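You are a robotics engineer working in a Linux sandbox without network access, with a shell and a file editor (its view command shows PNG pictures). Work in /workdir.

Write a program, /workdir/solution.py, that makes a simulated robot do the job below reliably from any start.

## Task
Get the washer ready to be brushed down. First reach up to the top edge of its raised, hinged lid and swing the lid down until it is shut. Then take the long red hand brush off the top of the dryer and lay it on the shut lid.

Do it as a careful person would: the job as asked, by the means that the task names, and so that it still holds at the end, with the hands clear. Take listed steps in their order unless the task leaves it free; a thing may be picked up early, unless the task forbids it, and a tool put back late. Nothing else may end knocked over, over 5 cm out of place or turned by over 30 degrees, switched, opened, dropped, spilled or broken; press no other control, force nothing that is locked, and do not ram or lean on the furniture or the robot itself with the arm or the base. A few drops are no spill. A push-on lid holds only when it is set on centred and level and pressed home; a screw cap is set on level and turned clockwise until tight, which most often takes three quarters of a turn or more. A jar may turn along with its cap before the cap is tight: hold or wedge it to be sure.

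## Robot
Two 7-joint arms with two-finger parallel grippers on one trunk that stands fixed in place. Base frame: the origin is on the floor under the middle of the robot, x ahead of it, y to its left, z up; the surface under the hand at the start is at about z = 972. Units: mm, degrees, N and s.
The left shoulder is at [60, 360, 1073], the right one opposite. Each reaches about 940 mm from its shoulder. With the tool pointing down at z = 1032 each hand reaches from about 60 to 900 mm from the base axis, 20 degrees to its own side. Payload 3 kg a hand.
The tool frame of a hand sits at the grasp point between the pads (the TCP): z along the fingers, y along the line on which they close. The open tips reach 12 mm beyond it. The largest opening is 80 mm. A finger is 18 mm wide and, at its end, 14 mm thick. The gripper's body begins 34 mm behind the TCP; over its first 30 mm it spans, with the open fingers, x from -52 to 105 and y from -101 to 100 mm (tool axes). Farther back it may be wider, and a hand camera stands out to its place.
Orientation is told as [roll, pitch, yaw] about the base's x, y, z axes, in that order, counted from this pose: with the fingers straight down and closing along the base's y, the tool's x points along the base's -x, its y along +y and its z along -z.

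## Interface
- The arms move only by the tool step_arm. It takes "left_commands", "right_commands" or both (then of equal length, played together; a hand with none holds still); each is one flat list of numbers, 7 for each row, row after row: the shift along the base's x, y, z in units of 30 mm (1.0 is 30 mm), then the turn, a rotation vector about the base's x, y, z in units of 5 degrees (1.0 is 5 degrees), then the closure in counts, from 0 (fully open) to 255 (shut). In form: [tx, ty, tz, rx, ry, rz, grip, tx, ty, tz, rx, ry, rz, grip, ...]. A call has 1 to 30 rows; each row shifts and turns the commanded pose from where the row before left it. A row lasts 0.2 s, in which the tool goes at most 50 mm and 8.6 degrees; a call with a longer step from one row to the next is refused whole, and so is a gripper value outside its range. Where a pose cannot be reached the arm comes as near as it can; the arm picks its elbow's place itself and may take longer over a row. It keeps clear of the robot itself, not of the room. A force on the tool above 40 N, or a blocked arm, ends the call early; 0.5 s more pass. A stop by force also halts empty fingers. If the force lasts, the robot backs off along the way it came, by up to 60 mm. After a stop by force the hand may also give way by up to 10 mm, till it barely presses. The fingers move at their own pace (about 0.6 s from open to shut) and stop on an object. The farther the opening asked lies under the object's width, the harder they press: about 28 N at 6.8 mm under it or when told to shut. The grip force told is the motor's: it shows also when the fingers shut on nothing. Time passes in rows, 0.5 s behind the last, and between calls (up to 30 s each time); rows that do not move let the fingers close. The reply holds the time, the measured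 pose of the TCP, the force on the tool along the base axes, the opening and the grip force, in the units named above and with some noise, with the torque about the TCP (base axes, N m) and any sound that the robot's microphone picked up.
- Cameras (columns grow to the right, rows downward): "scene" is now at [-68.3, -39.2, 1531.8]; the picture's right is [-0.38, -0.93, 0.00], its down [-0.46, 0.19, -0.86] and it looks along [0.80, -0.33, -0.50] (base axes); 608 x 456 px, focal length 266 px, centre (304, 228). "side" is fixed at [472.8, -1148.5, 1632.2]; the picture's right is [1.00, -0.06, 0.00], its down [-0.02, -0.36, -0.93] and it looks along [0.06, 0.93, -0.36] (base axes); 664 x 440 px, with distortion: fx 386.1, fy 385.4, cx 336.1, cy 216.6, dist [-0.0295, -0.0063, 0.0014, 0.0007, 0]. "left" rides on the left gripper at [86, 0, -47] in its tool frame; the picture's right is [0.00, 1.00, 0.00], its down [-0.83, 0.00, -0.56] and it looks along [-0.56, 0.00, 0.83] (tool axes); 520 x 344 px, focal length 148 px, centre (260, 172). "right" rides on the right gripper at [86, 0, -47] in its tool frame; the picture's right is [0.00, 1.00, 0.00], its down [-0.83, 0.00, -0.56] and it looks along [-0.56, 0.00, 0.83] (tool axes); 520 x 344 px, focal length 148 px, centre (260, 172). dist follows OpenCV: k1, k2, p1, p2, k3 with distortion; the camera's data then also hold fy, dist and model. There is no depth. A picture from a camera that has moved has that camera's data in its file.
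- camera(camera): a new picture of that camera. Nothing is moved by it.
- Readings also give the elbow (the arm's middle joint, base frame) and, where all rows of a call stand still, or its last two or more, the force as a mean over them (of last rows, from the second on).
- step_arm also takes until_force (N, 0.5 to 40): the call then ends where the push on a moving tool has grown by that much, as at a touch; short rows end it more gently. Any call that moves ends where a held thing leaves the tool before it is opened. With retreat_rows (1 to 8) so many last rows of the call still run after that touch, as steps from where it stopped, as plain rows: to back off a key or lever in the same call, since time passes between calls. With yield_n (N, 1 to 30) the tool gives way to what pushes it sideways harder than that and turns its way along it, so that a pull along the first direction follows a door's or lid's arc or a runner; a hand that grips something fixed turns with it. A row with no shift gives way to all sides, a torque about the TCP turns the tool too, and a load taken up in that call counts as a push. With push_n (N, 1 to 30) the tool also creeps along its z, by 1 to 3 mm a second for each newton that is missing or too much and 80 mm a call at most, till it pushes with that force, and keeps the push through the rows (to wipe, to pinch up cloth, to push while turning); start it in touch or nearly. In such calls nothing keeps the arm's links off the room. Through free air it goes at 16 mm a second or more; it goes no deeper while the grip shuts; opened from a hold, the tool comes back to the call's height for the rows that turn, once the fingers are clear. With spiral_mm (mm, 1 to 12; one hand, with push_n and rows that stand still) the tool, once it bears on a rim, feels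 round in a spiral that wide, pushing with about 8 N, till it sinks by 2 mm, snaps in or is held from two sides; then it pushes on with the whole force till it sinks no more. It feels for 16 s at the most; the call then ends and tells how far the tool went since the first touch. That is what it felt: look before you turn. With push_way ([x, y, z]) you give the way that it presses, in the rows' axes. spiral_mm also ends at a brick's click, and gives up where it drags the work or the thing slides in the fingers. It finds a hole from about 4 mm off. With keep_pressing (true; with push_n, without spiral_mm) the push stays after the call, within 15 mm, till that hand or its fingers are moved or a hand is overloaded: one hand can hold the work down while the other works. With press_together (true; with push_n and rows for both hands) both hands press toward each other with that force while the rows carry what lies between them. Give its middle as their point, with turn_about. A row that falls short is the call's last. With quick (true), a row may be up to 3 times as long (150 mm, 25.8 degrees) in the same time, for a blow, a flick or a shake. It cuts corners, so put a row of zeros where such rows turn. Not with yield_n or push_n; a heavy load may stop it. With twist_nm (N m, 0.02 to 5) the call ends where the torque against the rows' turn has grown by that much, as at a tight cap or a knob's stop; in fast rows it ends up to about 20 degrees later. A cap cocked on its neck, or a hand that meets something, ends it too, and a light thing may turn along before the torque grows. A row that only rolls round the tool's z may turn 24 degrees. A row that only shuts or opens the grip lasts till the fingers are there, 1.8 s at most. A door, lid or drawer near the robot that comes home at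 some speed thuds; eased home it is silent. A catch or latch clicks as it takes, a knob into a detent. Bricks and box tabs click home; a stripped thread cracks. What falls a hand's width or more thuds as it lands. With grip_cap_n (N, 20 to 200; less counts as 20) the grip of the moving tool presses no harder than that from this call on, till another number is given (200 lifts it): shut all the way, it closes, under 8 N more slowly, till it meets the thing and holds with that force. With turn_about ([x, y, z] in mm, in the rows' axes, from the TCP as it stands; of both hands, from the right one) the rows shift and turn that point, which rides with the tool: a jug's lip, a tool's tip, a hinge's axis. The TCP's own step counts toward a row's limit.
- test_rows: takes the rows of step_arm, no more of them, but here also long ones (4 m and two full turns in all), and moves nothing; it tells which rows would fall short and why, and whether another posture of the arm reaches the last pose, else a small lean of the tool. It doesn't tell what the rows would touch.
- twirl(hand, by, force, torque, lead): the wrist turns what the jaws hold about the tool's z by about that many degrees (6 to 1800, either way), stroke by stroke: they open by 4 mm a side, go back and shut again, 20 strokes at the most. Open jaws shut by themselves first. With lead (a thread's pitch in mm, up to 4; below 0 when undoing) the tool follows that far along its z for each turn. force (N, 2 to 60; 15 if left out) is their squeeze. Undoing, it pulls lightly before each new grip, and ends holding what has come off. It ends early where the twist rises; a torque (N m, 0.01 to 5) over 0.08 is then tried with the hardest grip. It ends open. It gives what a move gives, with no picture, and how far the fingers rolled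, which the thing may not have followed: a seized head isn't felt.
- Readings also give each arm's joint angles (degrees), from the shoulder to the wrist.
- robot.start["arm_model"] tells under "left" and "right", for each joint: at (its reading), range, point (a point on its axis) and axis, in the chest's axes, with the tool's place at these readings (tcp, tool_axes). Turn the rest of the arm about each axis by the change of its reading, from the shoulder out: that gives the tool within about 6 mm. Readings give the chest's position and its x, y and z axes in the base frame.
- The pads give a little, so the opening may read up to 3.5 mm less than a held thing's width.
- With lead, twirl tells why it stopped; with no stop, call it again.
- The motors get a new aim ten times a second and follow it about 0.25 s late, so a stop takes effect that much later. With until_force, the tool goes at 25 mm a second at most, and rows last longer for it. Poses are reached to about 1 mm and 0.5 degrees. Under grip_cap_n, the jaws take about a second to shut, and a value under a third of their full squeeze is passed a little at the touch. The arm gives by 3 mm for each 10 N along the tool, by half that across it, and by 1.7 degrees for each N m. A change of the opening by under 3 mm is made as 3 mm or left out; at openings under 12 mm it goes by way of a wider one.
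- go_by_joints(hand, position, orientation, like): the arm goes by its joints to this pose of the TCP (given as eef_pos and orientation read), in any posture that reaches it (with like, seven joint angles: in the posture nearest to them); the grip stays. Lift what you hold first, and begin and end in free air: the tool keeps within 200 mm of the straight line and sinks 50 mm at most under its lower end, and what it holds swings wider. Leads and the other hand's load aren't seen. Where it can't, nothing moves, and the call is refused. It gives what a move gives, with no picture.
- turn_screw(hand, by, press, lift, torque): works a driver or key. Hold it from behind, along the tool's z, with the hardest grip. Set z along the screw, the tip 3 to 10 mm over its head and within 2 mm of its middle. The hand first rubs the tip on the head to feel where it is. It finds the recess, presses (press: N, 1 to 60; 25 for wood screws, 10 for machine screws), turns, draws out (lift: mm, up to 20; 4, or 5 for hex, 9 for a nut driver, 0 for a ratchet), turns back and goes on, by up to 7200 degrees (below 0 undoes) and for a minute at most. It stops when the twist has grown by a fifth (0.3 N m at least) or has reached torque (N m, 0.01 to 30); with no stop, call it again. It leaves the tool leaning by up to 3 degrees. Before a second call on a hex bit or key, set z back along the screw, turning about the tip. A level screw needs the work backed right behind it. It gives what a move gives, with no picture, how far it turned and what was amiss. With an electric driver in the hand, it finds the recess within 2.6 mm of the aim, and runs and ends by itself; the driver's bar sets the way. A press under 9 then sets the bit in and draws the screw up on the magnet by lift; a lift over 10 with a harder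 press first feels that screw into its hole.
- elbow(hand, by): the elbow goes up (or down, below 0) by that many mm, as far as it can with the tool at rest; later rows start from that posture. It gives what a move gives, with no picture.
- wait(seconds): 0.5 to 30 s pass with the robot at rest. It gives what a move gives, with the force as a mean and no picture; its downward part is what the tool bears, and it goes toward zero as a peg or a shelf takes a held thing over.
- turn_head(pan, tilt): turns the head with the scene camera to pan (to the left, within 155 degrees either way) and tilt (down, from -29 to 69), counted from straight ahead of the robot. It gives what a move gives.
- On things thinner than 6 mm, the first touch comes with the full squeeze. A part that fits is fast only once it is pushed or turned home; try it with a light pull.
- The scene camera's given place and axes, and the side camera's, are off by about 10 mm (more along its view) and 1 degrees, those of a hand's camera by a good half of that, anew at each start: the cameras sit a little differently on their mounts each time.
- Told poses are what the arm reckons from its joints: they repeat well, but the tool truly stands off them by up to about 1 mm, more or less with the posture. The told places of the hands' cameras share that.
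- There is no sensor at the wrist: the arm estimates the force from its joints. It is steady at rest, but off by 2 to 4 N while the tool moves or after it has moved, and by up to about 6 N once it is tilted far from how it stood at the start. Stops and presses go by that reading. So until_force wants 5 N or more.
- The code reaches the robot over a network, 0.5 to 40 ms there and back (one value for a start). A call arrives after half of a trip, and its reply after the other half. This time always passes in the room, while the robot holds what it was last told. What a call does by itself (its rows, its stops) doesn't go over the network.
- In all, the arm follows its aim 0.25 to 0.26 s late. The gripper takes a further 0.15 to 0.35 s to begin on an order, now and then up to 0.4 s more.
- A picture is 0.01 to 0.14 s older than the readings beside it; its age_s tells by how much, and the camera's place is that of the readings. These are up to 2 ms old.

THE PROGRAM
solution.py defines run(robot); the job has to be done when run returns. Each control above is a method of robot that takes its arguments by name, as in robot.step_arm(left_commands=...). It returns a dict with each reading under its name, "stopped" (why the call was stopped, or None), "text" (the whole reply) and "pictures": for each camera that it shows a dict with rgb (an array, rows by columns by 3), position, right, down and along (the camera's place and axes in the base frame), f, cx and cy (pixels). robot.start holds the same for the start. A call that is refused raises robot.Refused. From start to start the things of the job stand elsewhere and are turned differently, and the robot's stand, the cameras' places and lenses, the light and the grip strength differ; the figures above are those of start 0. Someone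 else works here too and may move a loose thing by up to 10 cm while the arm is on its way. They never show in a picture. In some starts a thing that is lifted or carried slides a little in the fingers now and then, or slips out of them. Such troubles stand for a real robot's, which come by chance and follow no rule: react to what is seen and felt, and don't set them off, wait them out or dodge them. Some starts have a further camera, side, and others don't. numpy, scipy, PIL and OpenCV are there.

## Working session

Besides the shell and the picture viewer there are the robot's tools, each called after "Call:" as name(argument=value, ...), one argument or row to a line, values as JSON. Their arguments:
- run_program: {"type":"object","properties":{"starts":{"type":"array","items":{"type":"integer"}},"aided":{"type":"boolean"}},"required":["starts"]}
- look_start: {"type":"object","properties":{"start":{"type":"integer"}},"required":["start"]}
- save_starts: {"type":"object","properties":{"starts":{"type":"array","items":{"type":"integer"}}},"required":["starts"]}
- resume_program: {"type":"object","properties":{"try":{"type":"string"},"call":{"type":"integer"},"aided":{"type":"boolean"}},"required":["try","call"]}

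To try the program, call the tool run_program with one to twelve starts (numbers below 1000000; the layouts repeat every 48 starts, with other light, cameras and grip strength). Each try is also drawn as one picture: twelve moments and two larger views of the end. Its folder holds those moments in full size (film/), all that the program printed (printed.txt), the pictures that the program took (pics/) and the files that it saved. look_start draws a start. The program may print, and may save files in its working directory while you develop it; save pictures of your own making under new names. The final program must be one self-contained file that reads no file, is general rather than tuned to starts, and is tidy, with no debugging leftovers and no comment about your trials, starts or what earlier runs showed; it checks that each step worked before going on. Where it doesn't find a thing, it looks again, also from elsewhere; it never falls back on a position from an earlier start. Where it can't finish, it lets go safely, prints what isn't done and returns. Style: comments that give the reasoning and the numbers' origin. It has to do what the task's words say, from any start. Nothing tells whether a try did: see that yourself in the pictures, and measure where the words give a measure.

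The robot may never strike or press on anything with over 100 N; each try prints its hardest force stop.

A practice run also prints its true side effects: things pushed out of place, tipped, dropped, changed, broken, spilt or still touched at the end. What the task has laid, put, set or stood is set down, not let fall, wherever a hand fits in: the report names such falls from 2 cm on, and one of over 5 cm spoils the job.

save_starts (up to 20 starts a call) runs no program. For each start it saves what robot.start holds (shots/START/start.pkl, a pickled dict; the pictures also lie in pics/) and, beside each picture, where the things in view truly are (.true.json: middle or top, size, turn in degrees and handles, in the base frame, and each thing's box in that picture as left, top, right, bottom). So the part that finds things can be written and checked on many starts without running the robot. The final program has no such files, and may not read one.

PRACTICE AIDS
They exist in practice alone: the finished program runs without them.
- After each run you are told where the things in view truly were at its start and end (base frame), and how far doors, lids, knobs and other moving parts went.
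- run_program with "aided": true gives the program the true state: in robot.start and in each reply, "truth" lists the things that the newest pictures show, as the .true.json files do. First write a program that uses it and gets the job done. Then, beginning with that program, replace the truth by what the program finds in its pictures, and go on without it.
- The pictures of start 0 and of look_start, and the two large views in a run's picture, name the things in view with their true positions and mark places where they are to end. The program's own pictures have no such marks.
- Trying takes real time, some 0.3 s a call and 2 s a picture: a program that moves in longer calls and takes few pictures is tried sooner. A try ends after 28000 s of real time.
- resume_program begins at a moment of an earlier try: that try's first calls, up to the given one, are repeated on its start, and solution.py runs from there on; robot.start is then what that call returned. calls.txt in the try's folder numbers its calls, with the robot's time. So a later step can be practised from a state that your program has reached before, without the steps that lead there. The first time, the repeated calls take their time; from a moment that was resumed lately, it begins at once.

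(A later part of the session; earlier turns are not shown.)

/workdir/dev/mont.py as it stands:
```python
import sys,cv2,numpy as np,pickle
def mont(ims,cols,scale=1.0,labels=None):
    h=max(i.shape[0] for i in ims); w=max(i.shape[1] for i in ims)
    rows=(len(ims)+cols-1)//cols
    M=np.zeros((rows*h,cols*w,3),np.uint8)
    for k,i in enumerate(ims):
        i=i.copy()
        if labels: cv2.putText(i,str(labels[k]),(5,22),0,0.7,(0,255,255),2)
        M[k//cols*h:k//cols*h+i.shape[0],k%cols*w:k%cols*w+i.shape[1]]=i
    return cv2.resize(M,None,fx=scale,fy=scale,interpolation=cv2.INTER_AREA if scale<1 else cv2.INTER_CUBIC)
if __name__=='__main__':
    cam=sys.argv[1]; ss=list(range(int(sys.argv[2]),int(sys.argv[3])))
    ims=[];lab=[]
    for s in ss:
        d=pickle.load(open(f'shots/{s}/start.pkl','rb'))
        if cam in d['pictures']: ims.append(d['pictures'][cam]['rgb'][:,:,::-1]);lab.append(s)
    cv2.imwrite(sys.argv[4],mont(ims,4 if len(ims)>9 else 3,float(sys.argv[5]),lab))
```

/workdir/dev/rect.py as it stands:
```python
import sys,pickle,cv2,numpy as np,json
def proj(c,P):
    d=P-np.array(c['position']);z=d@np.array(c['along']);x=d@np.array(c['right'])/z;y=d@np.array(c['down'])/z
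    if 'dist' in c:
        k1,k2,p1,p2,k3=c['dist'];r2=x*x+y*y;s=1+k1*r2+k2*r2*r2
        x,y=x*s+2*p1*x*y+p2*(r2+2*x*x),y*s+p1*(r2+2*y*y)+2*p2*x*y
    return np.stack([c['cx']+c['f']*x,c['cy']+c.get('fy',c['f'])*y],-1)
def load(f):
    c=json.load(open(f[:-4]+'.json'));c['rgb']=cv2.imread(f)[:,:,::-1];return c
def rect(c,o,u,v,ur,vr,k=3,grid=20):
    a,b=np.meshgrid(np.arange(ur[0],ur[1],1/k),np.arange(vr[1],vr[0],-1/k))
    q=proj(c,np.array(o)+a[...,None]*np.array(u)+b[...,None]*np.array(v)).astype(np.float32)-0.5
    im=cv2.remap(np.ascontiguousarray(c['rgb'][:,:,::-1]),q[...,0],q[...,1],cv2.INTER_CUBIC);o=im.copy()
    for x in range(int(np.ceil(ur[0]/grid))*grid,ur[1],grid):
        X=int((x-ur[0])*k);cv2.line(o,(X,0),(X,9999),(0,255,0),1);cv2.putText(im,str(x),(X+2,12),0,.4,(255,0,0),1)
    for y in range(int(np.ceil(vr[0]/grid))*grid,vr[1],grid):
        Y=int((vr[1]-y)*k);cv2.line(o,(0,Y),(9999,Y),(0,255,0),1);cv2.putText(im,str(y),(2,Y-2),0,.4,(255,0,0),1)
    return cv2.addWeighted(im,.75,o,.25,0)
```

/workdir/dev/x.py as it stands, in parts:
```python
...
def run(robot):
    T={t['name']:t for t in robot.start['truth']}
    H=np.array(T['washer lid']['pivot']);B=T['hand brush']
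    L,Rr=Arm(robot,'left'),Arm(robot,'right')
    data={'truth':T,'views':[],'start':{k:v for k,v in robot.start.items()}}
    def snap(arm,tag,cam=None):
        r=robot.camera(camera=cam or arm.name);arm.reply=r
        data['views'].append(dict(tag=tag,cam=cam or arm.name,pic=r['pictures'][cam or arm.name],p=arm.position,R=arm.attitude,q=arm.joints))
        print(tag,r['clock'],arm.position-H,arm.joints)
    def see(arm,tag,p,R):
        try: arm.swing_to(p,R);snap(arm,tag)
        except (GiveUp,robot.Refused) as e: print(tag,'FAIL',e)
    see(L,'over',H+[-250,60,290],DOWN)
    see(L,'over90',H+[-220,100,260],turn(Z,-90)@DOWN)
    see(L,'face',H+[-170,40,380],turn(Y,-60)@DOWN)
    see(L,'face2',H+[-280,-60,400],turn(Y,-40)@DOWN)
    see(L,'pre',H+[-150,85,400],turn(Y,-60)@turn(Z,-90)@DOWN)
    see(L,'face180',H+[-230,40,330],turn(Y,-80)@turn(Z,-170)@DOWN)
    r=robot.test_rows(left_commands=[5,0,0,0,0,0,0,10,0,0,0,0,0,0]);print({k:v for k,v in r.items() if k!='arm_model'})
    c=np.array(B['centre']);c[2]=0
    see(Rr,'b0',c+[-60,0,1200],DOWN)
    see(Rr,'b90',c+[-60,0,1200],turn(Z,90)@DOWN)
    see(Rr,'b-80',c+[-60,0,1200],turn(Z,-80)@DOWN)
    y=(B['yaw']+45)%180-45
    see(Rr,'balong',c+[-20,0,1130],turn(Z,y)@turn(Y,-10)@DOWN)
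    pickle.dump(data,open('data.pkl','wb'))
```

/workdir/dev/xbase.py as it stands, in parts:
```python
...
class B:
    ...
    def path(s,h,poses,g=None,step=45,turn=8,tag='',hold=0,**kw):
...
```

Call:
run_program(
  starts=[0,4,5,6,9,14,18,3],
  aided=true,
)

```text
start 0: the program crashed; ended at 2 s after 2 calls; force stops 0; side effects: none; picture: runs/008_start0/film.png
truly, at the start (base frame, mm): washer lid middle [796.0, 49.0, 1189.0], turned to 92.0 degrees (shut 0.0, open 104.0); hand brush middle [607.0, -532.0, 1011.0], turned 18.0 degrees; washer start button middle [862.0, -190.0, 1056.0], slid to -0.0 (shut 0.0, open 5.0); dryer heat dial middle [904.0, -456.0, 1058.0], turned to 0.0 degrees (shut 0.0, open 120.0)
truly, at the end (base frame, mm): washer lid middle [796.0, 49.0, 1189.0], turned to 92.0 degrees (shut 0.0, open 104.0); hand brush middle [607.0, -532.0, 1011.0], turned 18.0 degrees; washer start button middle [862.0, -190.0, 1056.0], slid to -0.0 (shut 0.0, open 5.0); dryer heat dial middle [904.0, -456.0, 1058.0], turned to 0.0 degrees (shut 0.0, open 120.0)
truly, parts that move: washer lid turns from 0 (shut) to 104 (open) degrees: 92 at the start, 92 to 92 on the way, 92 at the end; washer start button slides from 0 (shut) to 5 (open) mm: -0 at the start, -0 to -0 on the way, -0 at the end; dryer heat dial turns from 0 (shut) to 120 (open) degrees: 0 at the start, 0 to 0 on the way, 0 at the end
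Traceback (most recent call last):
  File "solution.py", line 173, in run
    see(L,'over',H+[-250,60,290],DOWN)
    ~~~^^^^^^^^^^^^^^^^^^^^^^^^^^^^^^^
  File "solution.py", line 171, in see
    try: arm.swing_to(p,R);snap(arm,tag)
                           ~~~~^^^^^^^^^
  File "solution.py", line 168, in snap
    data['views'].append(dict(tag=tag,cam=cam or arm.name,pic=r['pictures'][cam or arm.name],p=arm.position,R=arm.attitude,q=arm.joints))
                                                                                               ^^^^^^^^^^^^
  File "solution.py", line 55, in position
    return np.array(self.reply[self.name + "_eef_pos"], float)
                    ~~~~~~~~~~^^^^^^^^^^^^^^^^^^^^^^^^
KeyError: 'left_eef_pos'

start 4: the program crashed; ended at 3 s after 2 calls; force stops 0; side effects: none; picture: runs/008_start4/film.png
truly, at the start (base frame, mm): washer lid middle [896.0, 349.0, 1189.0], turned to 92.0 degrees (shut 0.0, open 104.0); hand brush middle [575.0, -257.0, 1011.0], turned 87.0 degrees; laundry soap bar middle [650.0, -506.0, 987.0], turned -90.0 degrees
truly, at the end (base frame, mm): washer lid middle [896.0, 349.0, 1189.0], turned to 92.0 degrees (shut 0.0, open 104.0); hand brush middle [575.0, -257.0, 1011.0], turned 87.0 degrees; laundry soap bar middle [650.0, -506.0, 987.0], turned -90.0 degrees; washer load size dial middle [958.0, 595.0, 1058.0], turned to 60.0 degrees (shut 0.0, open 120.0)
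truly, parts that move: washer lid turns from 0 (shut) to 104 (open) degrees: 92 at the start, 92 to 92 on the way, 92 at the end; washer load size dial turns from 0 (shut) to 120 (open) degrees: 60 at the start, 60 to 60 on the way, 60 at the end
Traceback (most recent call last):
  File "solution.py", line 173, in run
    see(L,'over',H+[-250,60,290],DOWN)
    ~~~^^^^^^^^^^^^^^^^^^^^^^^^^^^^^^^
  File "solution.py", line 171, in see
    try: arm.swing_to(p,R);snap(arm,tag)
                           ~~~~^^^^^^^^^
  File "solution.py", line 168, in snap
    data['views'].append(dict(tag=tag,cam=cam or arm.name,pic=r['pictures'][cam or arm.name],p=arm.position,R=arm.attitude,q=arm.joints))
                                                                                               ^^^^^^^^^^^^
  File "solution.py", line 55, in position
    return np.array(self.reply[self.name + "_eef_pos"], float)
                    ~~~~~~~~~~^^^^^^^^^^^^^^^^^^^^^^^^
KeyError: 'left_eef_pos'

start 5: the program crashed; ended at 2 s after 2 calls; force stops 0; side effects: none; picture: runs/008_start5/film.png
truly, at the start (base frame, mm): washer lid middle [796.0, -1.0, 1189.0], turned to 92.0 degrees (shut 0.0, open 104.0); hand brush middle [670.0, -689.0, 1011.0], turned 48.0 degrees; washer start button middle [862.0, -240.0, 1056.0], slid to -0.0 (shut 0.0, open 5.0); dryer heat dial middle [904.0, -506.0, 1058.0], turned to 0.0 degrees (shut 0.0, open 120.0)
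truly, at the end (base frame, mm): washer lid middle [796.0, -1.0, 1189.0], turned to 92.0 degrees (shut 0.0, open 104.0); hand brush middle [670.0, -689.0, 1011.0], turned 48.0 degrees; washer start button middle [862.0, -240.0, 1056.0], slid to -0.0 (shut 0.0, open 5.0); dryer heat dial middle [904.0, -506.0, 1058.0], turned to 0.0 degrees (shut 0.0, open 120.0)
truly, parts that move: washer lid turns from 0 (shut) to 104 (open) degrees: 92 at the start, 92 to 92 on the way, 92 at the end; washer start button slides from 0 (shut) to 5 (open) mm: -0 at the start, -0 to -0 on the way, -0 at the end; dryer heat dial turns from 0 (shut) to 120 (open) degrees: 0 at the start, 0 to 0 on the way, 0 at the end
Traceback (most recent call last):
  File "solution.py", line 173, in run
    see(L,'over',H+[-250,60,290],DOWN)
    ~~~^^^^^^^^^^^^^^^^^^^^^^^^^^^^^^^
  File "solution.py", line 171, in see
    try: arm.swing_to(p,R);snap(arm,tag)
                           ~~~~^^^^^^^^^
  File "solution.py", line 168, in snap
    data['views'].append(dict(tag=tag,cam=cam or arm.name,pic=r['pictures'][cam or arm.name],p=arm.position,R=arm.attitude,q=arm.joints))
                                                                                               ^^^^^^^^^^^^
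  File "solution.py", line 55, in position
    return np.array(self.reply[self.name + "_eef_pos"], float)
                    ~~~~~~~~~~^^^^^^^^^^^^^^^^^^^^^^^^
KeyError: 'left_eef_pos'

start 6: the program crashed; ended at 1 s after 2 calls; force stops 0; side effects: none; picture: runs/008_start6/film.png
truly, at the start (base frame, mm): washer lid middle [896.0, 249.0, 1189.0], turned to 92.0 degrees (shut 0.0, open 104.0); hand brush middle [854.0, -242.0, 1011.0], turned -105.0 degrees; laundry soap bar middle [650.0, -362.0, 987.0], turned -90.0 degrees
truly, at the end (base frame, mm): washer lid middle [896.0, 249.0, 1189.0], turned to 92.0 degrees (shut 0.0, open 104.0); hand brush middle [854.0, -242.0, 1011.0], turned -105.0 degrees; laundry soap bar middle [650.0, -362.0, 987.0], turned -90.0 degrees; washer load size dial middle [958.0, 495.0, 1058.0], turned to 60.0 degrees (shut 0.0, open 120.0)
truly, parts that move: washer lid turns from 0 (shut) to 104 (open) degrees: 92 at the start, 92 to 92 on the way, 92 at the end; washer load size dial turns from 0 (shut) to 120 (open) degrees: 60 at the start, 60 to 60 on the way, 60 at the end
Traceback (most recent call last):
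  File "solution.py", line 173, in run
    see(L,'over',H+[-250,60,290],DOWN)
    ~~~^^^^^^^^^^^^^^^^^^^^^^^^^^^^^^^
  File "solution.py", line 171, in see
    try: arm.swing_to(p,R);snap(arm,tag)
                           ~~~~^^^^^^^^^
  File "solution.py", line 168, in snap
    data['views'].append(dict(tag=tag,cam=cam or arm.name,pic=r['pictures'][cam or arm.name],p=arm.position,R=arm.attitude,q=arm.joints))
                                                                                               ^^^^^^^^^^^^
  File "solution.py", line 55, in position
    return np.array(self.reply[self.name + "_eef_pos"], float)
                    ~~~~~~~~~~^^^^^^^^^^^^^^^^^^^^^^^^
KeyError: 'left_eef_pos'

start 9: the program crashed; ended at 3 s after 2 calls; force stops 0; side effects: none; picture: runs/008_start9/film.png
truly, at the start (base frame, mm): washer lid middle [796.0, 249.0, 1189.0], turned to 92.0 degrees (shut 0.0, open 104.0); hand brush middle [477.0, -243.0, 1011.0], turned 2.0 degrees; laundry soap bar middle [708.0, -450.0, 987.0], turned -90.0 degrees; dryer wrinkle care dial middle [904.0, -356.0, 1058.0], turned to 0.0 degrees (shut 0.0, open 60.0); dryer heat dial middle [904.0, -256.0, 1058.0], turned to 0.0 degrees (shut 0.0, open 120.0); dryer timer dial middle [904.0, -496.0, 1058.0], turned to -0.0 degrees (shut 0.0, open 180.0)
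truly, at the end (base frame, mm): washer lid middle [796.0, 249.0, 1189.0], turned to 92.0 degrees (shut 0.0, open 104.0); hand brush middle [477.0, -243.0, 1011.0], turned 2.0 degrees; laundry soap bar middle [708.0, -450.0, 987.0], turned -90.0 degrees; dryer wrinkle care dial middle [904.0, -356.0, 1058.0], turned to 0.0 degrees (shut 0.0, open 60.0); dryer heat dial middle [904.0, -256.0, 1058.0], turned to 0.0 degrees (shut 0.0, open 120.0); washer load size dial middle [858.0, 495.0, 1058.0], turned to 60.0 degrees (shut 0.0, open 120.0); dryer timer dial middle [904.0, -496.0, 1058.0], turned to -0.0 degrees (shut 0.0, open 180.0)
truly, parts that move: washer lid turns from 0 (shut) to 104 (open) degrees: 92 at the start, 92 to 92 on the way, 92 at the end; dryer wrinkle care dial turns from 0 (shut) to 60 (open) degrees: 0 at the start, 0 to 0 on the way, 0 at the end; dryer heat dial turns from 0 (shut) to 120 (open) degrees: 0 at the start, 0 to 0 on the way, 0 at the end; dryer timer dial turns from 0 (shut) to 180 (open) degrees: -0 at the start, -0 to -0 on the way, -0 at the end; washer load size dial turns from 0 (shut) to 120 (open) degrees: 60 at the start, 60 to 60 on the way, 60 at the end
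Traceback (most recent call last):
  File "solution.py", line 173, in run
    see(L,'over',H+[-250,60,290],DOWN)
    ~~~^^^^^^^^^^^^^^^^^^^^^^^^^^^^^^^
  File "solution.py", line 171, in see
    try: arm.swing_to(p,R);snap(arm,tag)
                           ~~~~^^^^^^^^^
  File "solution.py", line 168, in snap
    data['views'].append(dict(tag=tag,cam=cam or arm.name,pic=r['pictures'][cam or arm.name],p=arm.position,R=arm.attitude,q=arm.joints))
                                                                                               ^^^^^^^^^^^^
  File "solution.py", line 55, in position
    return np.array(self.reply[self.name + "_eef_pos"], float)
                    ~~~~~~~~~~^^^^^^^^^^^^^^^^^^^^^^^^
KeyError: 'left_eef_pos'

start 14: the program crashed; ended at 2 s after 2 calls; force stops 0; side effects: none; picture: runs/008_start14/film.png
truly, at the start (base frame, mm): washer lid middle [796.0, 49.0, 1189.0], turned to 92.0 degrees (shut 0.0, open 104.0); hand brush middle [535.0, -483.0, 1011.0], turned -36.0 degrees; washer start button middle [862.0, -190.0, 1056.0], slid to -0.0 (shut 0.0, open 5.0); dryer heat dial middle [904.0, -456.0, 1058.0], turned to 0.0 degrees (shut 0.0, open 120.0); laundry soap bar middle [592.0, -650.0, 987.0], turned -90.0 degrees
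truly, at the end (base frame, mm): washer lid middle [796.0, 49.0, 1189.0], turned to 92.0 degrees (shut 0.0, open 104.0); hand brush middle [535.0, -483.0, 1011.0], turned -36.0 degrees; washer start button middle [862.0, -190.0, 1056.0], slid to -0.0 (shut 0.0, open 5.0); dryer heat dial middle [904.0, -456.0, 1058.0], turned to 0.0 degrees (shut 0.0, open 120.0); laundry soap bar middle [592.0, -650.0, 987.0], turned -90.0 degrees
truly, parts that move: washer lid turns from 0 (shut) to 104 (open) degrees: 92 at the start, 92 to 92 on the way, 92 at the end; washer start button slides from 0 (shut) to 5 (open) mm: -0 at the start, -0 to -0 on the way, -0 at the end; dryer heat dial turns from 0 (shut) to 120 (open) degrees: 0 at the start, 0 to 0 on the way, 0 at the end
Traceback (most recent call last):
  File "solution.py", line 173, in run
    see(L,'over',H+[-250,60,290],DOWN)
    ~~~^^^^^^^^^^^^^^^^^^^^^^^^^^^^^^^
  File "solution.py", line 171, in see
    try: arm.swing_to(p,R);snap(arm,tag)
                           ~~~~^^^^^^^^^
  File "solution.py", line 168, in snap
    data['views'].append(dict(tag=tag,cam=cam or arm.name,pic=r['pictures'][cam or arm.name],p=arm.position,R=arm.attitude,q=arm.joints))
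                                                                                               ^^^^^^^^^^^^
  File "solution.py", line 55, in position
    return np.array(self.reply[self.name + "_eef_pos"], float)
                    ~~~~~~~~~~^^^^^^^^^^^^^^^^^^^^^^^^
KeyError: 'left_eef_pos'

start 18: the program crashed; ended at 2 s after 2 calls; force stops 0; side effects: none; picture: runs/008_start18/film.png
truly, at the start (base frame, mm): washer lid middle [846.0, 399.0, 1189.0], turned to 92.0 degrees (shut 0.0, open 104.0); hand brush middle [792.0, -397.0, 1011.0], turned 46.0 degrees; laundry soap bar middle [600.0, -410.0, 987.0], turned -90.0 degrees
truly, at the end (base frame, mm): washer lid middle [846.0, 399.0, 1189.0], turned to 92.0 degrees (shut 0.0, open 104.0); hand brush middle [792.0, -397.0, 1011.0], turned 46.0 degrees; laundry soap bar middle [600.0, -410.0, 987.0], turned -90.0 degrees
truly, parts that move: washer lid turns from 0 (shut) to 104 (open) degrees: 92 at the start, 92 to 92 on the way, 92 at the end
Traceback (most recent call last):
  File "solution.py", line 173, in run
    see(L,'over',H+[-250,60,290],DOWN)
    ~~~^^^^^^^^^^^^^^^^^^^^^^^^^^^^^^^
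  File "solution.py", line 171, in see
    try: arm.swing_to(p,R);snap(arm,tag)
                           ~~~~^^^^^^^^^
  File "solution.py", line 168, in snap
    data['views'].append(dict(tag=tag,cam=cam or arm.name,pic=r['pictures'][cam or arm.name],p=arm.position,R=arm.attitude,q=arm.joints))
                                                                                               ^^^^^^^^^^^^
  File "solution.py", line 55, in position
    return np.array(self.reply[self.name + "_eef_pos"], float)
                    ~~~~~~~~~~^^^^^^^^^^^^^^^^^^^^^^^^
KeyError: 'left_eef_pos'

start 3: the program crashed; ended at 2 s after 2 calls; force stops 0; side effects: none; picture: runs/008_start3/film.png
truly, at the start (base frame, mm): washer lid middle [846.0, 49.0, 1189.0], turned to 92.0 degrees (shut 0.0, open 104.0); hand brush middle [845.0, -502.0, 1011.0], turned 124.0 degrees; laundry soap bar middle [647.0, -650.0, 987.0], turned -90.0 degrees
truly, at the end (base frame, mm): washer lid middle [846.0, 49.0, 1189.0], turned to 92.0 degrees (shut 0.0, open 104.0); hand brush middle [845.0, -502.0, 1011.0], turned 124.0 degrees; laundry soap bar middle [647.0, -650.0, 987.0], turned -90.0 degrees
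truly, parts that move: washer lid turns from 0 (shut) to 104 (open) degrees: 92 at the start, 92 to 92 on the way, 92 at the end
Traceback (most recent call last):
  File "solution.py", line 173, in run
    see(L,'over',H+[-250,60,290],DOWN)
    ~~~^^^^^^^^^^^^^^^^^^^^^^^^^^^^^^^
  File "solution.py", line 171, in see
    try: arm.swing_to(p,R);snap(arm,tag)
                           ~~~~^^^^^^^^^
  File "solution.py", line 168, in snap
    data['views'].append(dict(tag=tag,cam=cam or arm.name,pic=r['pictures'][cam or arm.name],p=arm.position,R=arm.attitude,q=arm.joints))
                                                                                               ^^^^^^^^^^^^
  File "solution.py", line 55, in position
    return np.array(self.reply[self.name + "_eef_pos"], float)
                    ~~~~~~~~~~^^^^^^^^^^^^^^^^^^^^^^^^
KeyError: 'left_eef_pos'
```

```bash
cd /workdir; sed -i 's/;arm.reply=r$//' dev/x.py; sed -i "s/print(tag,r\['clock'\],arm.position-H,arm.joints)/print(tag,arm.reply['clock'],arm.joints.round())/; s/print({k:v for k,v in r.items() if k!='arm_model'})/print(r['text'],list(r))/" dev/x.py; cat dev/p1_motion.py dev/x.py > solution.py
```

```text
(no output)
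```

Call:
run_program(
  starts=[0,4,5,6,9,14],
  aided=true,
)

```text
start 0: the program ran to its end; ended at 25 s after 19 calls; force stops 0; side effects: none; picture: runs/009_start0/film.png
truly, at the start (base frame, mm): washer lid middle [796.0, 49.0, 1189.0], turned to 92.0 degrees (shut 0.0, open 104.0); hand brush middle [607.0, -532.0, 1011.0], turned 18.0 degrees; washer start button middle [862.0, -190.0, 1056.0], slid to -0.0 (shut 0.0, open 5.0); dryer heat dial middle [904.0, -456.0, 1058.0], turned to 0.0 degrees (shut 0.0, open 120.0)
truly, at the end (base frame, mm): washer lid middle [796.0, 49.0, 1189.0], turned to 92.0 degrees (shut 0.0, open 104.0); hand brush middle [607.0, -532.0, 1011.0], turned 18.0 degrees; dryer wrinkle care dial middle [904.0, -556.0, 1058.0], turned to 0.0 degrees (shut 0.0, open 60.0); dryer heat dial middle [904.0, -456.0, 1058.0], turned to 0.0 degrees (shut 0.0, open 120.0); dryer timer dial middle [904.0, -696.0, 1058.0], turned to -0.0 degrees (shut 0.0, open 180.0); washer start button middle [862.0, -190.0, 1056.0], slid to -0.0 (shut 0.0, open 5.0)
truly, parts that move: washer lid turns from 0 (shut) to 104 (open) degrees: 92 at the start, 92 to 92 on the way, 92 at the end; washer start button slides from 0 (shut) to 5 (open) mm: -0 at the start, -0 to -0 on the way, -0 at the end; dryer heat dial turns from 0 (shut) to 120 (open) degrees: 0 at the start, 0 to 0 on the way, 0 at the end; dryer wrinkle care dial turns from 0 (shut) to 60 (open) degrees: 0 at the start, 0 to 0 on the way, 0 at the end; dryer timer dial turns from 0 (shut) to 180 (open) degrees: -0 at the start, -0 to -0 on the way, -0 at the end
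over 1.5 [13. -2. 14. 92.  0. 91. 27.]
over90 4.5 [ 12.  -2.  10.  95.   0.  87. -68.]
face 8.1 [ 22. -12.   6. 111. -45.  34.  56.]
face2 9.8 [ 49.  -9.  -1.  95. -31.  68.  53.]
pre 12.8 [ 21. -13.   2. 110. -40.  32. -42.]
face180 FAIL the left arm does not reach [ 558.   90. 1314.]
left hand would fall short: row 2 (row 2: the arm is stretched; short by 207.0 mm and 0.0 degrees; no clear posture reaches the last pose from here) ['stopped', 'text', 'left hand would fall short', 'truth', 'pictures']
b0 14.3 [-19.  -8.  -0. 109.   0.  79. -20.]
b90 17.2 [ -19.   -8.   -0.  109.   -0.   79. -109.]
b-80 21.9 [-21.  -8.   1. 109.   0.  79.  60.]
balong 25.1 [-15.  -5.  -4. 118.   7.  60. -41.]

start 4: the program ran to its end; ended at 30 s after 21 calls; force stops 0; side effects: none; picture: runs/009_start4/film.png
truly, at the start (base frame, mm): washer lid middle [896.0, 349.0, 1189.0], turned to 92.0 degrees (shut 0.0, open 104.0); hand brush middle [575.0, -257.0, 1011.0], turned 87.0 degrees; laundry soap bar middle [650.0, -506.0, 987.0], turned -90.0 degrees
truly, at the end (base frame, mm): washer lid middle [896.0, 349.0, 1189.0], turned to 92.0 degrees (shut 0.0, open 104.0); hand brush middle [575.0, -257.0, 1011.0], turned 87.0 degrees; laundry soap bar middle [650.0, -506.0, 987.0], turned -90.0 degrees; washer load size dial middle [958.0, 595.0, 1058.0], turned to 60.0 degrees (shut 0.0, open 120.0)
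truly, parts that move: washer lid turns from 0 (shut) to 104 (open) degrees: 92 at the start, 92 to 92 on the way, 92 at the end; washer load size dial turns from 0 (shut) to 120 (open) degrees: 60 at the start, 60 to 60 on the way, 60 at the end
over 2.8 [-3.  6. -2. 81.  0. 93. -5.]
over90 6.5 [ -9.  11.   1.  78.  -0.  90. -98.]
face 9.3 [ -5.  -7.   3. 110.   8.  17.  -9.]
face2 10.8 [  8. -20.   1. 109.  -7.  51.  11.]
pre 14.3 [   2.   -3.   -8.  102.   14.   22. -106.]
face180 16.6 [ -53.  -14.   36.  130.  -46.  -28. -122.]
left hand would fall short: row 2 (row 2: the arm is stretched; short by 136.0 mm and 0.0 degrees; no clear posture reaches the last pose from here) ['stopped', 'text', 'left hand would fall short', 'truth', 'pictures']
b0 18.1 [ 12. -17.   1. 118.   0.  79.  12.]
b90 20.9 [ 14. -17.  -1. 118.  -0.  79. -77.]
b-80 25.6 [ 10. -17.   2. 118.   1.  79.  92.]
balong 30.4 [ 10. -11.  -1. 123.  10.  66. -82.]

start 5: the program ran to its end; ended at 29 s after 19 calls; force stops 0; side effects: none; picture: runs/009_start5/film.png
truly, at the start (base frame, mm): washer lid middle [796.0, -1.0, 1189.0], turned to 92.0 degrees (shut 0.0, open 104.0); hand brush middle [670.0, -689.0, 1011.0], turned 48.0 degrees; washer start button middle [862.0, -240.0, 1056.0], slid to -0.0 (shut 0.0, open 5.0); dryer heat dial middle [904.0, -506.0, 1058.0], turned to 0.0 degrees (shut 0.0, open 120.0)
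truly, at the end (base frame, mm): washer lid middle [796.0, -1.0, 1189.0], turned to 92.0 degrees (shut 0.0, open 104.0); hand brush middle [670.0, -689.0, 1011.0], turned 48.0 degrees; laundry soap bar middle [514.0, -700.0, 987.0], turned -90.0 degrees; dryer timer dial middle [904.0, -746.0, 1058.0], turned to -0.0 degrees (shut 0.0, open 180.0); dryer wrinkle care dial middle [904.0, -606.0, 1058.0], turned to 0.0 degrees (shut 0.0, open 60.0); dryer heat dial middle [904.0, -506.0, 1058.0], turned to 0.0 degrees (shut 0.0, open 120.0); dryer start button middle [908.0, -911.0, 1056.0], slid to -0.0 (shut 0.0, open 5.0)
truly, parts that move: washer lid turns from 0 (shut) to 104 (open) degrees: 92 at the start, 92 to 92 on the way, 92 at the end; washer start button slides from 0 (shut) to 5 (open) mm: -0 at the start, -0 to -0 on the way, -0 at the end; dryer heat dial turns from 0 (shut) to 120 (open) degrees: 0 at the start, 0 to 0 on the way, 0 at the end; dryer timer dial turns from 0 (shut) to 180 (open) degrees: -0 at the start, -0 to -0 on the way, -0 at the end; dryer wrinkle care dial turns from 0 (shut) to 60 (open) degrees: 0 at the start, 0 to 0 on the way, 0 at the end; dryer start button slides from 0 (shut) to 5 (open) mm: -0 at the start, -0 to -0 on the way, -0 at the end
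over 2.4 [16.  2. 16. 86. -1. 92. 32.]
over90 6.1 [ 12.   3.  15.  90.  -1.  88. -62.]
face 9.8 [ 31.  -7.   2. 104. -49.  39.  61.]
face2 11.4 [ 39.  -2.  12.  87. -32.  71.  55.]
pre 14.3 [ 31.  -9.  -2. 104. -45.  36. -36.]
face180 FAIL the left arm does not reach [ 558.   40. 1314.]
left hand would fall short: row 2 (row 2: the arm is stretched; short by 224.0 mm and 0.0 degrees; no clear posture reaches the last pose from here) ['stopped', 'text', 'left hand would fall short', 'truth', 'pictures']
b0 16.8 [-30.  15.  -1.  79.   0.  85. -31.]
b90 20.4 [ -32.   16.    2.   79.   -0.   86. -121.]
b-80 25.1 [-26.  16.  -5.  79.   1.  85.  48.]
balong 28.9 [-32.  20.   0.  83.  10.  75. -82.]

start 6: the program ran to its end; ended at 14 s after 11 calls; force stops 0; side effects: none; picture: runs/009_start6/film.png
truly, at the start (base frame, mm): washer lid middle [896.0, 249.0, 1189.0], turned to 92.0 degrees (shut 0.0, open 104.0); hand brush middle [854.0, -242.0, 1011.0], turned -105.0 degrees; laundry soap bar middle [650.0, -362.0, 987.0], turned -90.0 degrees
truly, at the end (base frame, mm): washer lid middle [896.0, 249.0, 1189.0], turned to 92.0 degrees (shut 0.0, open 104.0); hand brush middle [854.0, -242.0, 1011.0], turned -105.0 degrees; laundry soap bar middle [650.0, -362.0, 987.0], turned -90.0 degrees; washer load size dial middle [958.0, 495.0, 1058.0], turned to 60.0 degrees (shut 0.0, open 120.0)
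truly, parts that move: washer lid turns from 0 (shut) to 104 (open) degrees: 92 at the start, 92 to 92 on the way, 92 at the end; washer load size dial turns from 0 (shut) to 120 (open) degrees: 60 at the start, 60 to 60 on the way, 60 at the end
over 1.2 [ 3.  6.  2. 82. -0. 93.  5.]
over90 4.2 [ -3.  10.   4.  80.  -1.  90. -89.]
face 7.5 [  0.  -6.   5. 109. -14.  18.  16.]
face2 9.9 [ 21. -15.  -0. 104. -16.  54.  26.]
pre 14.0 [ 13.  -4. -11. 103.  -6.  21. -84.]
face180 FAIL the left arm does not reach [ 658.  290. 1314.]
left hand would fall short: row 2 (row 2: the arm is stretched; short by 270.0 mm and 0.0 degrees; no clear posture reaches the last pose from here) ['stopped', 'text', 'left hand would fall short', 'truth', 'pictures']
b0 FAIL the right arm does not reach [ 794. -242. 1200.]
b90 FAIL the right arm does not reach [ 794. -242. 1200.]
b-80 FAIL the right arm does not reach [ 794. -242. 1200.]
balong FAIL the right arm does not reach [ 834. -242. 1130.]

start 9: the program ran to its end; ended at 28 s after 21 calls; force stops 0; side effects: none; picture: runs/009_start9/film.png
truly, at the start (base frame, mm): washer lid middle [796.0, 249.0, 1189.0], turned to 92.0 degrees (shut 0.0, open 104.0); hand brush middle [477.0, -243.0, 1011.0], turned 2.0 degrees; laundry soap bar middle [708.0, -450.0, 987.0], turned -90.0 degrees; dryer wrinkle care dial middle [904.0, -356.0, 1058.0], turned to 0.0 degrees (shut 0.0, open 60.0); dryer heat dial middle [904.0, -256.0, 1058.0], turned to 0.0 degrees (shut 0.0, open 120.0); dryer timer dial middle [904.0, -496.0, 1058.0], turned to -0.0 degrees (shut 0.0, open 180.0)
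truly, at the end (base frame, mm): washer lid middle [796.0, 249.0, 1189.0], turned to 92.0 degrees (shut 0.0, open 104.0); hand brush middle [477.0, -243.0, 1011.0], turned 2.0 degrees; laundry soap bar middle [708.0, -450.0, 987.0], turned -90.0 degrees; washer load size dial middle [858.0, 495.0, 1058.0], turned to 60.0 degrees (shut 0.0, open 120.0)
truly, parts that move: washer lid turns from 0 (shut) to 104 (open) degrees: 92 at the start, 92 to 92 on the way, 92 at the end; dryer wrinkle care dial turns from 0 (shut) to 60 (open) degrees: 0 at the start, 0 to 0 on the way, 0 at the end; dryer heat dial turns from 0 (shut) to 120 (open) degrees: 0 at the start, 0 to 0 on the way, 0 at the end; dryer timer dial turns from 0 (shut) to 180 (open) degrees: -0 at the start, -0 to -0 on the way, -0 at the end; washer load size dial turns from 0 (shut) to 120 (open) degrees: 60 at the start, 60 to 60 on the way, 60 at the end
over 2.6 [  7. -13.  -1. 103.  -0.  90.   6.]
over90 5.6 [  7.  -9.  -5. 104.  -1.  86. -88.]
face 8.9 [  3. -24.   3. 126. -14.  19.  18.]
face2 10.6 [ 23. -31.   2. 117. -18.  58.  30.]
pre 14.0 [  1. -21.   1. 121.  -5.  20. -84.]
face180 15.9 [ -38.  -38.   28.  146.  -48.  -24. -110.]
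left hand would fall short: row 2 (row 2: joint 1 at its end (1 is at the shoulder); short by 39.0 mm and 0.0 degrees; no clear posture reaches the last pose from here) ['stopped', 'text', 'left hand would fall short', 'truth', 'pictures']
b0 17.8 [ 18. -33.  -0. 132.  -0.  81.  18.]
b90 20.7 [ 19. -33.  -0. 132.  -0.  82. -72.]
b-80 25.5 [ 16. -33.   2. 132.   1.  81.  97.]
balong 28.1 [ 18. -32.  -0. 143.  -3.  58.  17.]

start 14: the program ran to its end; ended at 25 s after 19 calls; force stops 0; side effects: none; picture: runs/009_start14/film.png
truly, at the start (base frame, mm): washer lid middle [796.0, 49.0, 1189.0], turned to 92.0 degrees (shut 0.0, open 104.0); hand brush middle [535.0, -483.0, 1011.0], turned -36.0 degrees; washer start button middle [862.0, -190.0, 1056.0], slid to -0.0 (shut 0.0, open 5.0); dryer heat dial middle [904.0, -456.0, 1058.0], turned to 0.0 degrees (shut 0.0, open 120.0); laundry soap bar middle [592.0, -650.0, 987.0], turned -90.0 degrees
truly, at the end (base frame, mm): washer lid middle [796.0, 49.0, 1189.0], turned to 92.0 degrees (shut 0.0, open 104.0); hand brush middle [535.0, -483.0, 1011.0], turned -36.0 degrees; laundry soap bar middle [592.0, -650.0, 987.0], turned -90.0 degrees; dryer heat dial middle [904.0, -456.0, 1058.0], turned to 0.0 degrees (shut 0.0, open 120.0); dryer wrinkle care dial middle [904.0, -556.0, 1058.0], turned to 0.0 degrees (shut 0.0, open 60.0); dryer timer dial middle [904.0, -696.0, 1058.0], turned to -0.0 degrees (shut 0.0, open 180.0)
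truly, parts that move: washer lid turns from 0 (shut) to 104 (open) degrees: 92 at the start, 92 to 92 on the way, 92 at the end; washer start button slides from 0 (shut) to 5 (open) mm: -0 at the start, -0 to -0 on the way, -0 at the end; dryer heat dial turns from 0 (shut) to 120 (open) degrees: 0 at the start, 0 to 0 on the way, 0 at the end; dryer wrinkle care dial turns from 0 (shut) to 60 (open) degrees: 0 at the start, 0 to 0 on the way, 0 at the end; dryer timer dial turns from 0 (shut) to 180 (open) degrees: -0 at the start, -0 to -0 on the way, -0 at the end
over 2.3 [13. -3. 14. 92.  1. 91. 27.]
over90 6.0 [ 12.  -2.  10.  95.   0.  87. -68.]
face 9.7 [ 23. -12.   5. 111. -45.  34.  56.]
face2 11.2 [ 49. -10.  -1.  95. -31.  68.  53.]
pre 14.2 [ 24. -13.  -0. 110. -41.  32. -42.]
face180 FAIL the left arm does not reach [ 558.   90. 1314.]
left hand would fall short: row 2 (row 2: the arm is stretched; short by 207.0 mm and 0.0 degrees; no clear posture reaches the last pose from here) ['stopped', 'text', 'left hand would fall short', 'truth', 'pictures']
b0 16.0 [-16. -23.  -1. 124.  -0.  79. -16.]
b90 18.9 [ -15.  -23.   -1.  124.   -1.   80. -106.]
b-80 23.6 [-17. -23.   1. 124.   0.  79.  63.]
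balong 25.3 [-14. -21.  -0. 134.  -5.  57.  24.]
```

```bash
cd /workdir; python3 - <<'E'
import sys,pickle,cv2,numpy as np
sys.path.insert(0,'dev')
from mont import mont
ims=[];lab=[]
for s in (5,4,14):
    d=pickle.load(open(f'runs/009_start{s}/data.pkl','rb'))
    for v in d['views']:
        if v['tag'] in('over','over90','face','face2') or (s==4 and v['tag'] in('pre','face180','b0','balong')):
            ims.append(v['pic']['rgb'][:,:,::-1]);lab.append(f"{s} {v['tag']}")
cv2.imwrite('dev/m1.png',mont(ims,4,.92,lab))
E
```

```text
(no output)
```

View /workdir/dev/m1.png

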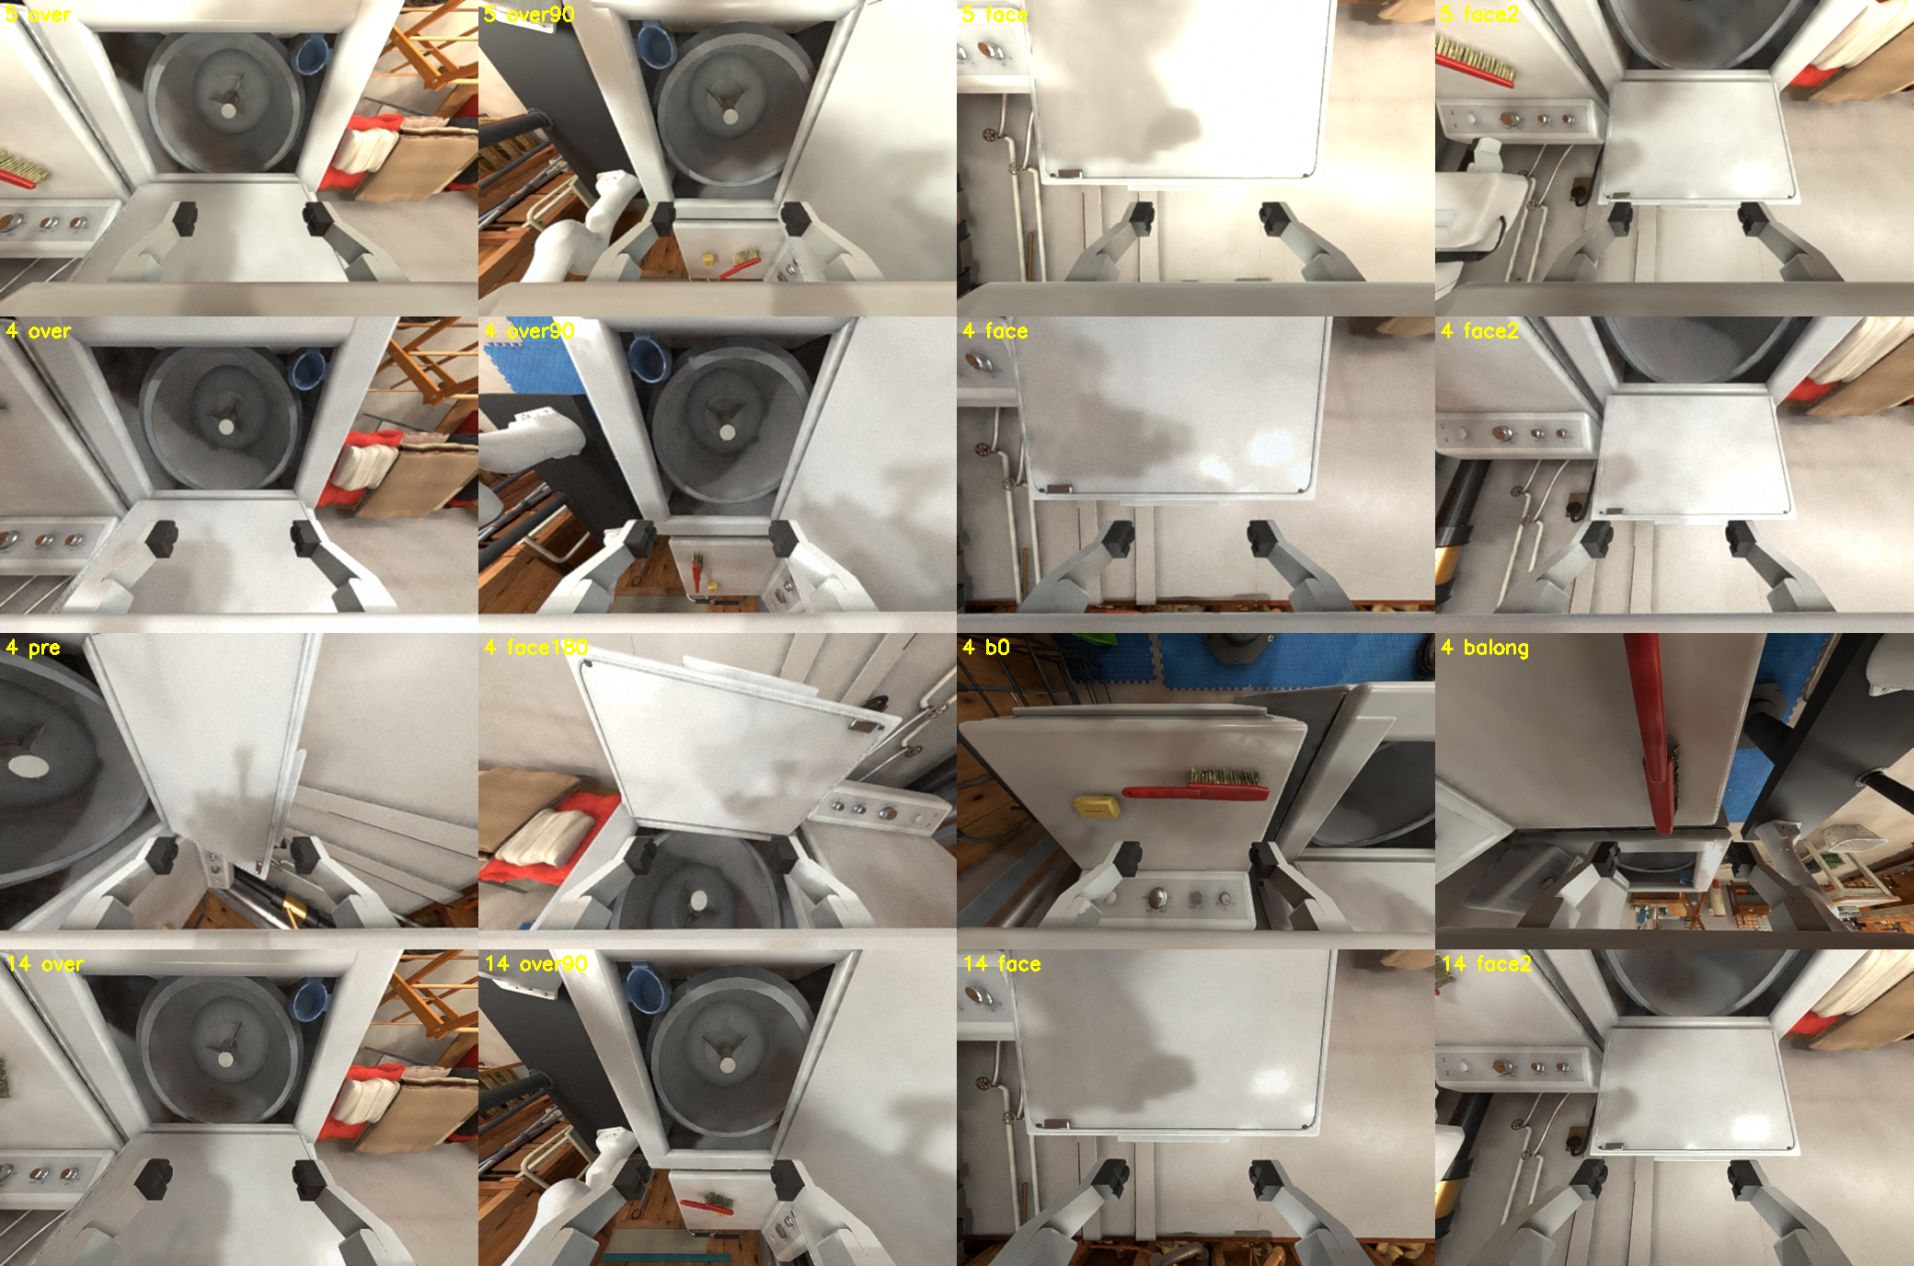

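```bash
cd /workdir; python3 - <<'E'
import sys;sys.path.insert(0,'/workdir/dev')
from rect import *
from mont import mont
d=pickle.load(open('runs/009_start14/data.pkl','rb'));H=np.array(d['truth']['washer lid']['pivot'])
V={v['tag']:v['pic'] for v in d['views']}
ims=[rect(V[t],H+[0,0,-40],[0,-1,0],[1,0,0],(-440,440),(-520,60),1.0,40) for t in('over','over90')]
a=np.radians(92);er=np.array([-np.cos(a),0,np.sin(a)]);en=np.array([np.sin(a),0,np.cos(a)])
A=mont(ims,2)
B=rect(V['face'],H-8*en,[0,-1,0],er,(-293,294),(330,440),3,20)
cv2.imwrite('dev/m1.png',np.vstack([A,B[:,:A.shape[1]]]))
E
```

```text
(no output)
```

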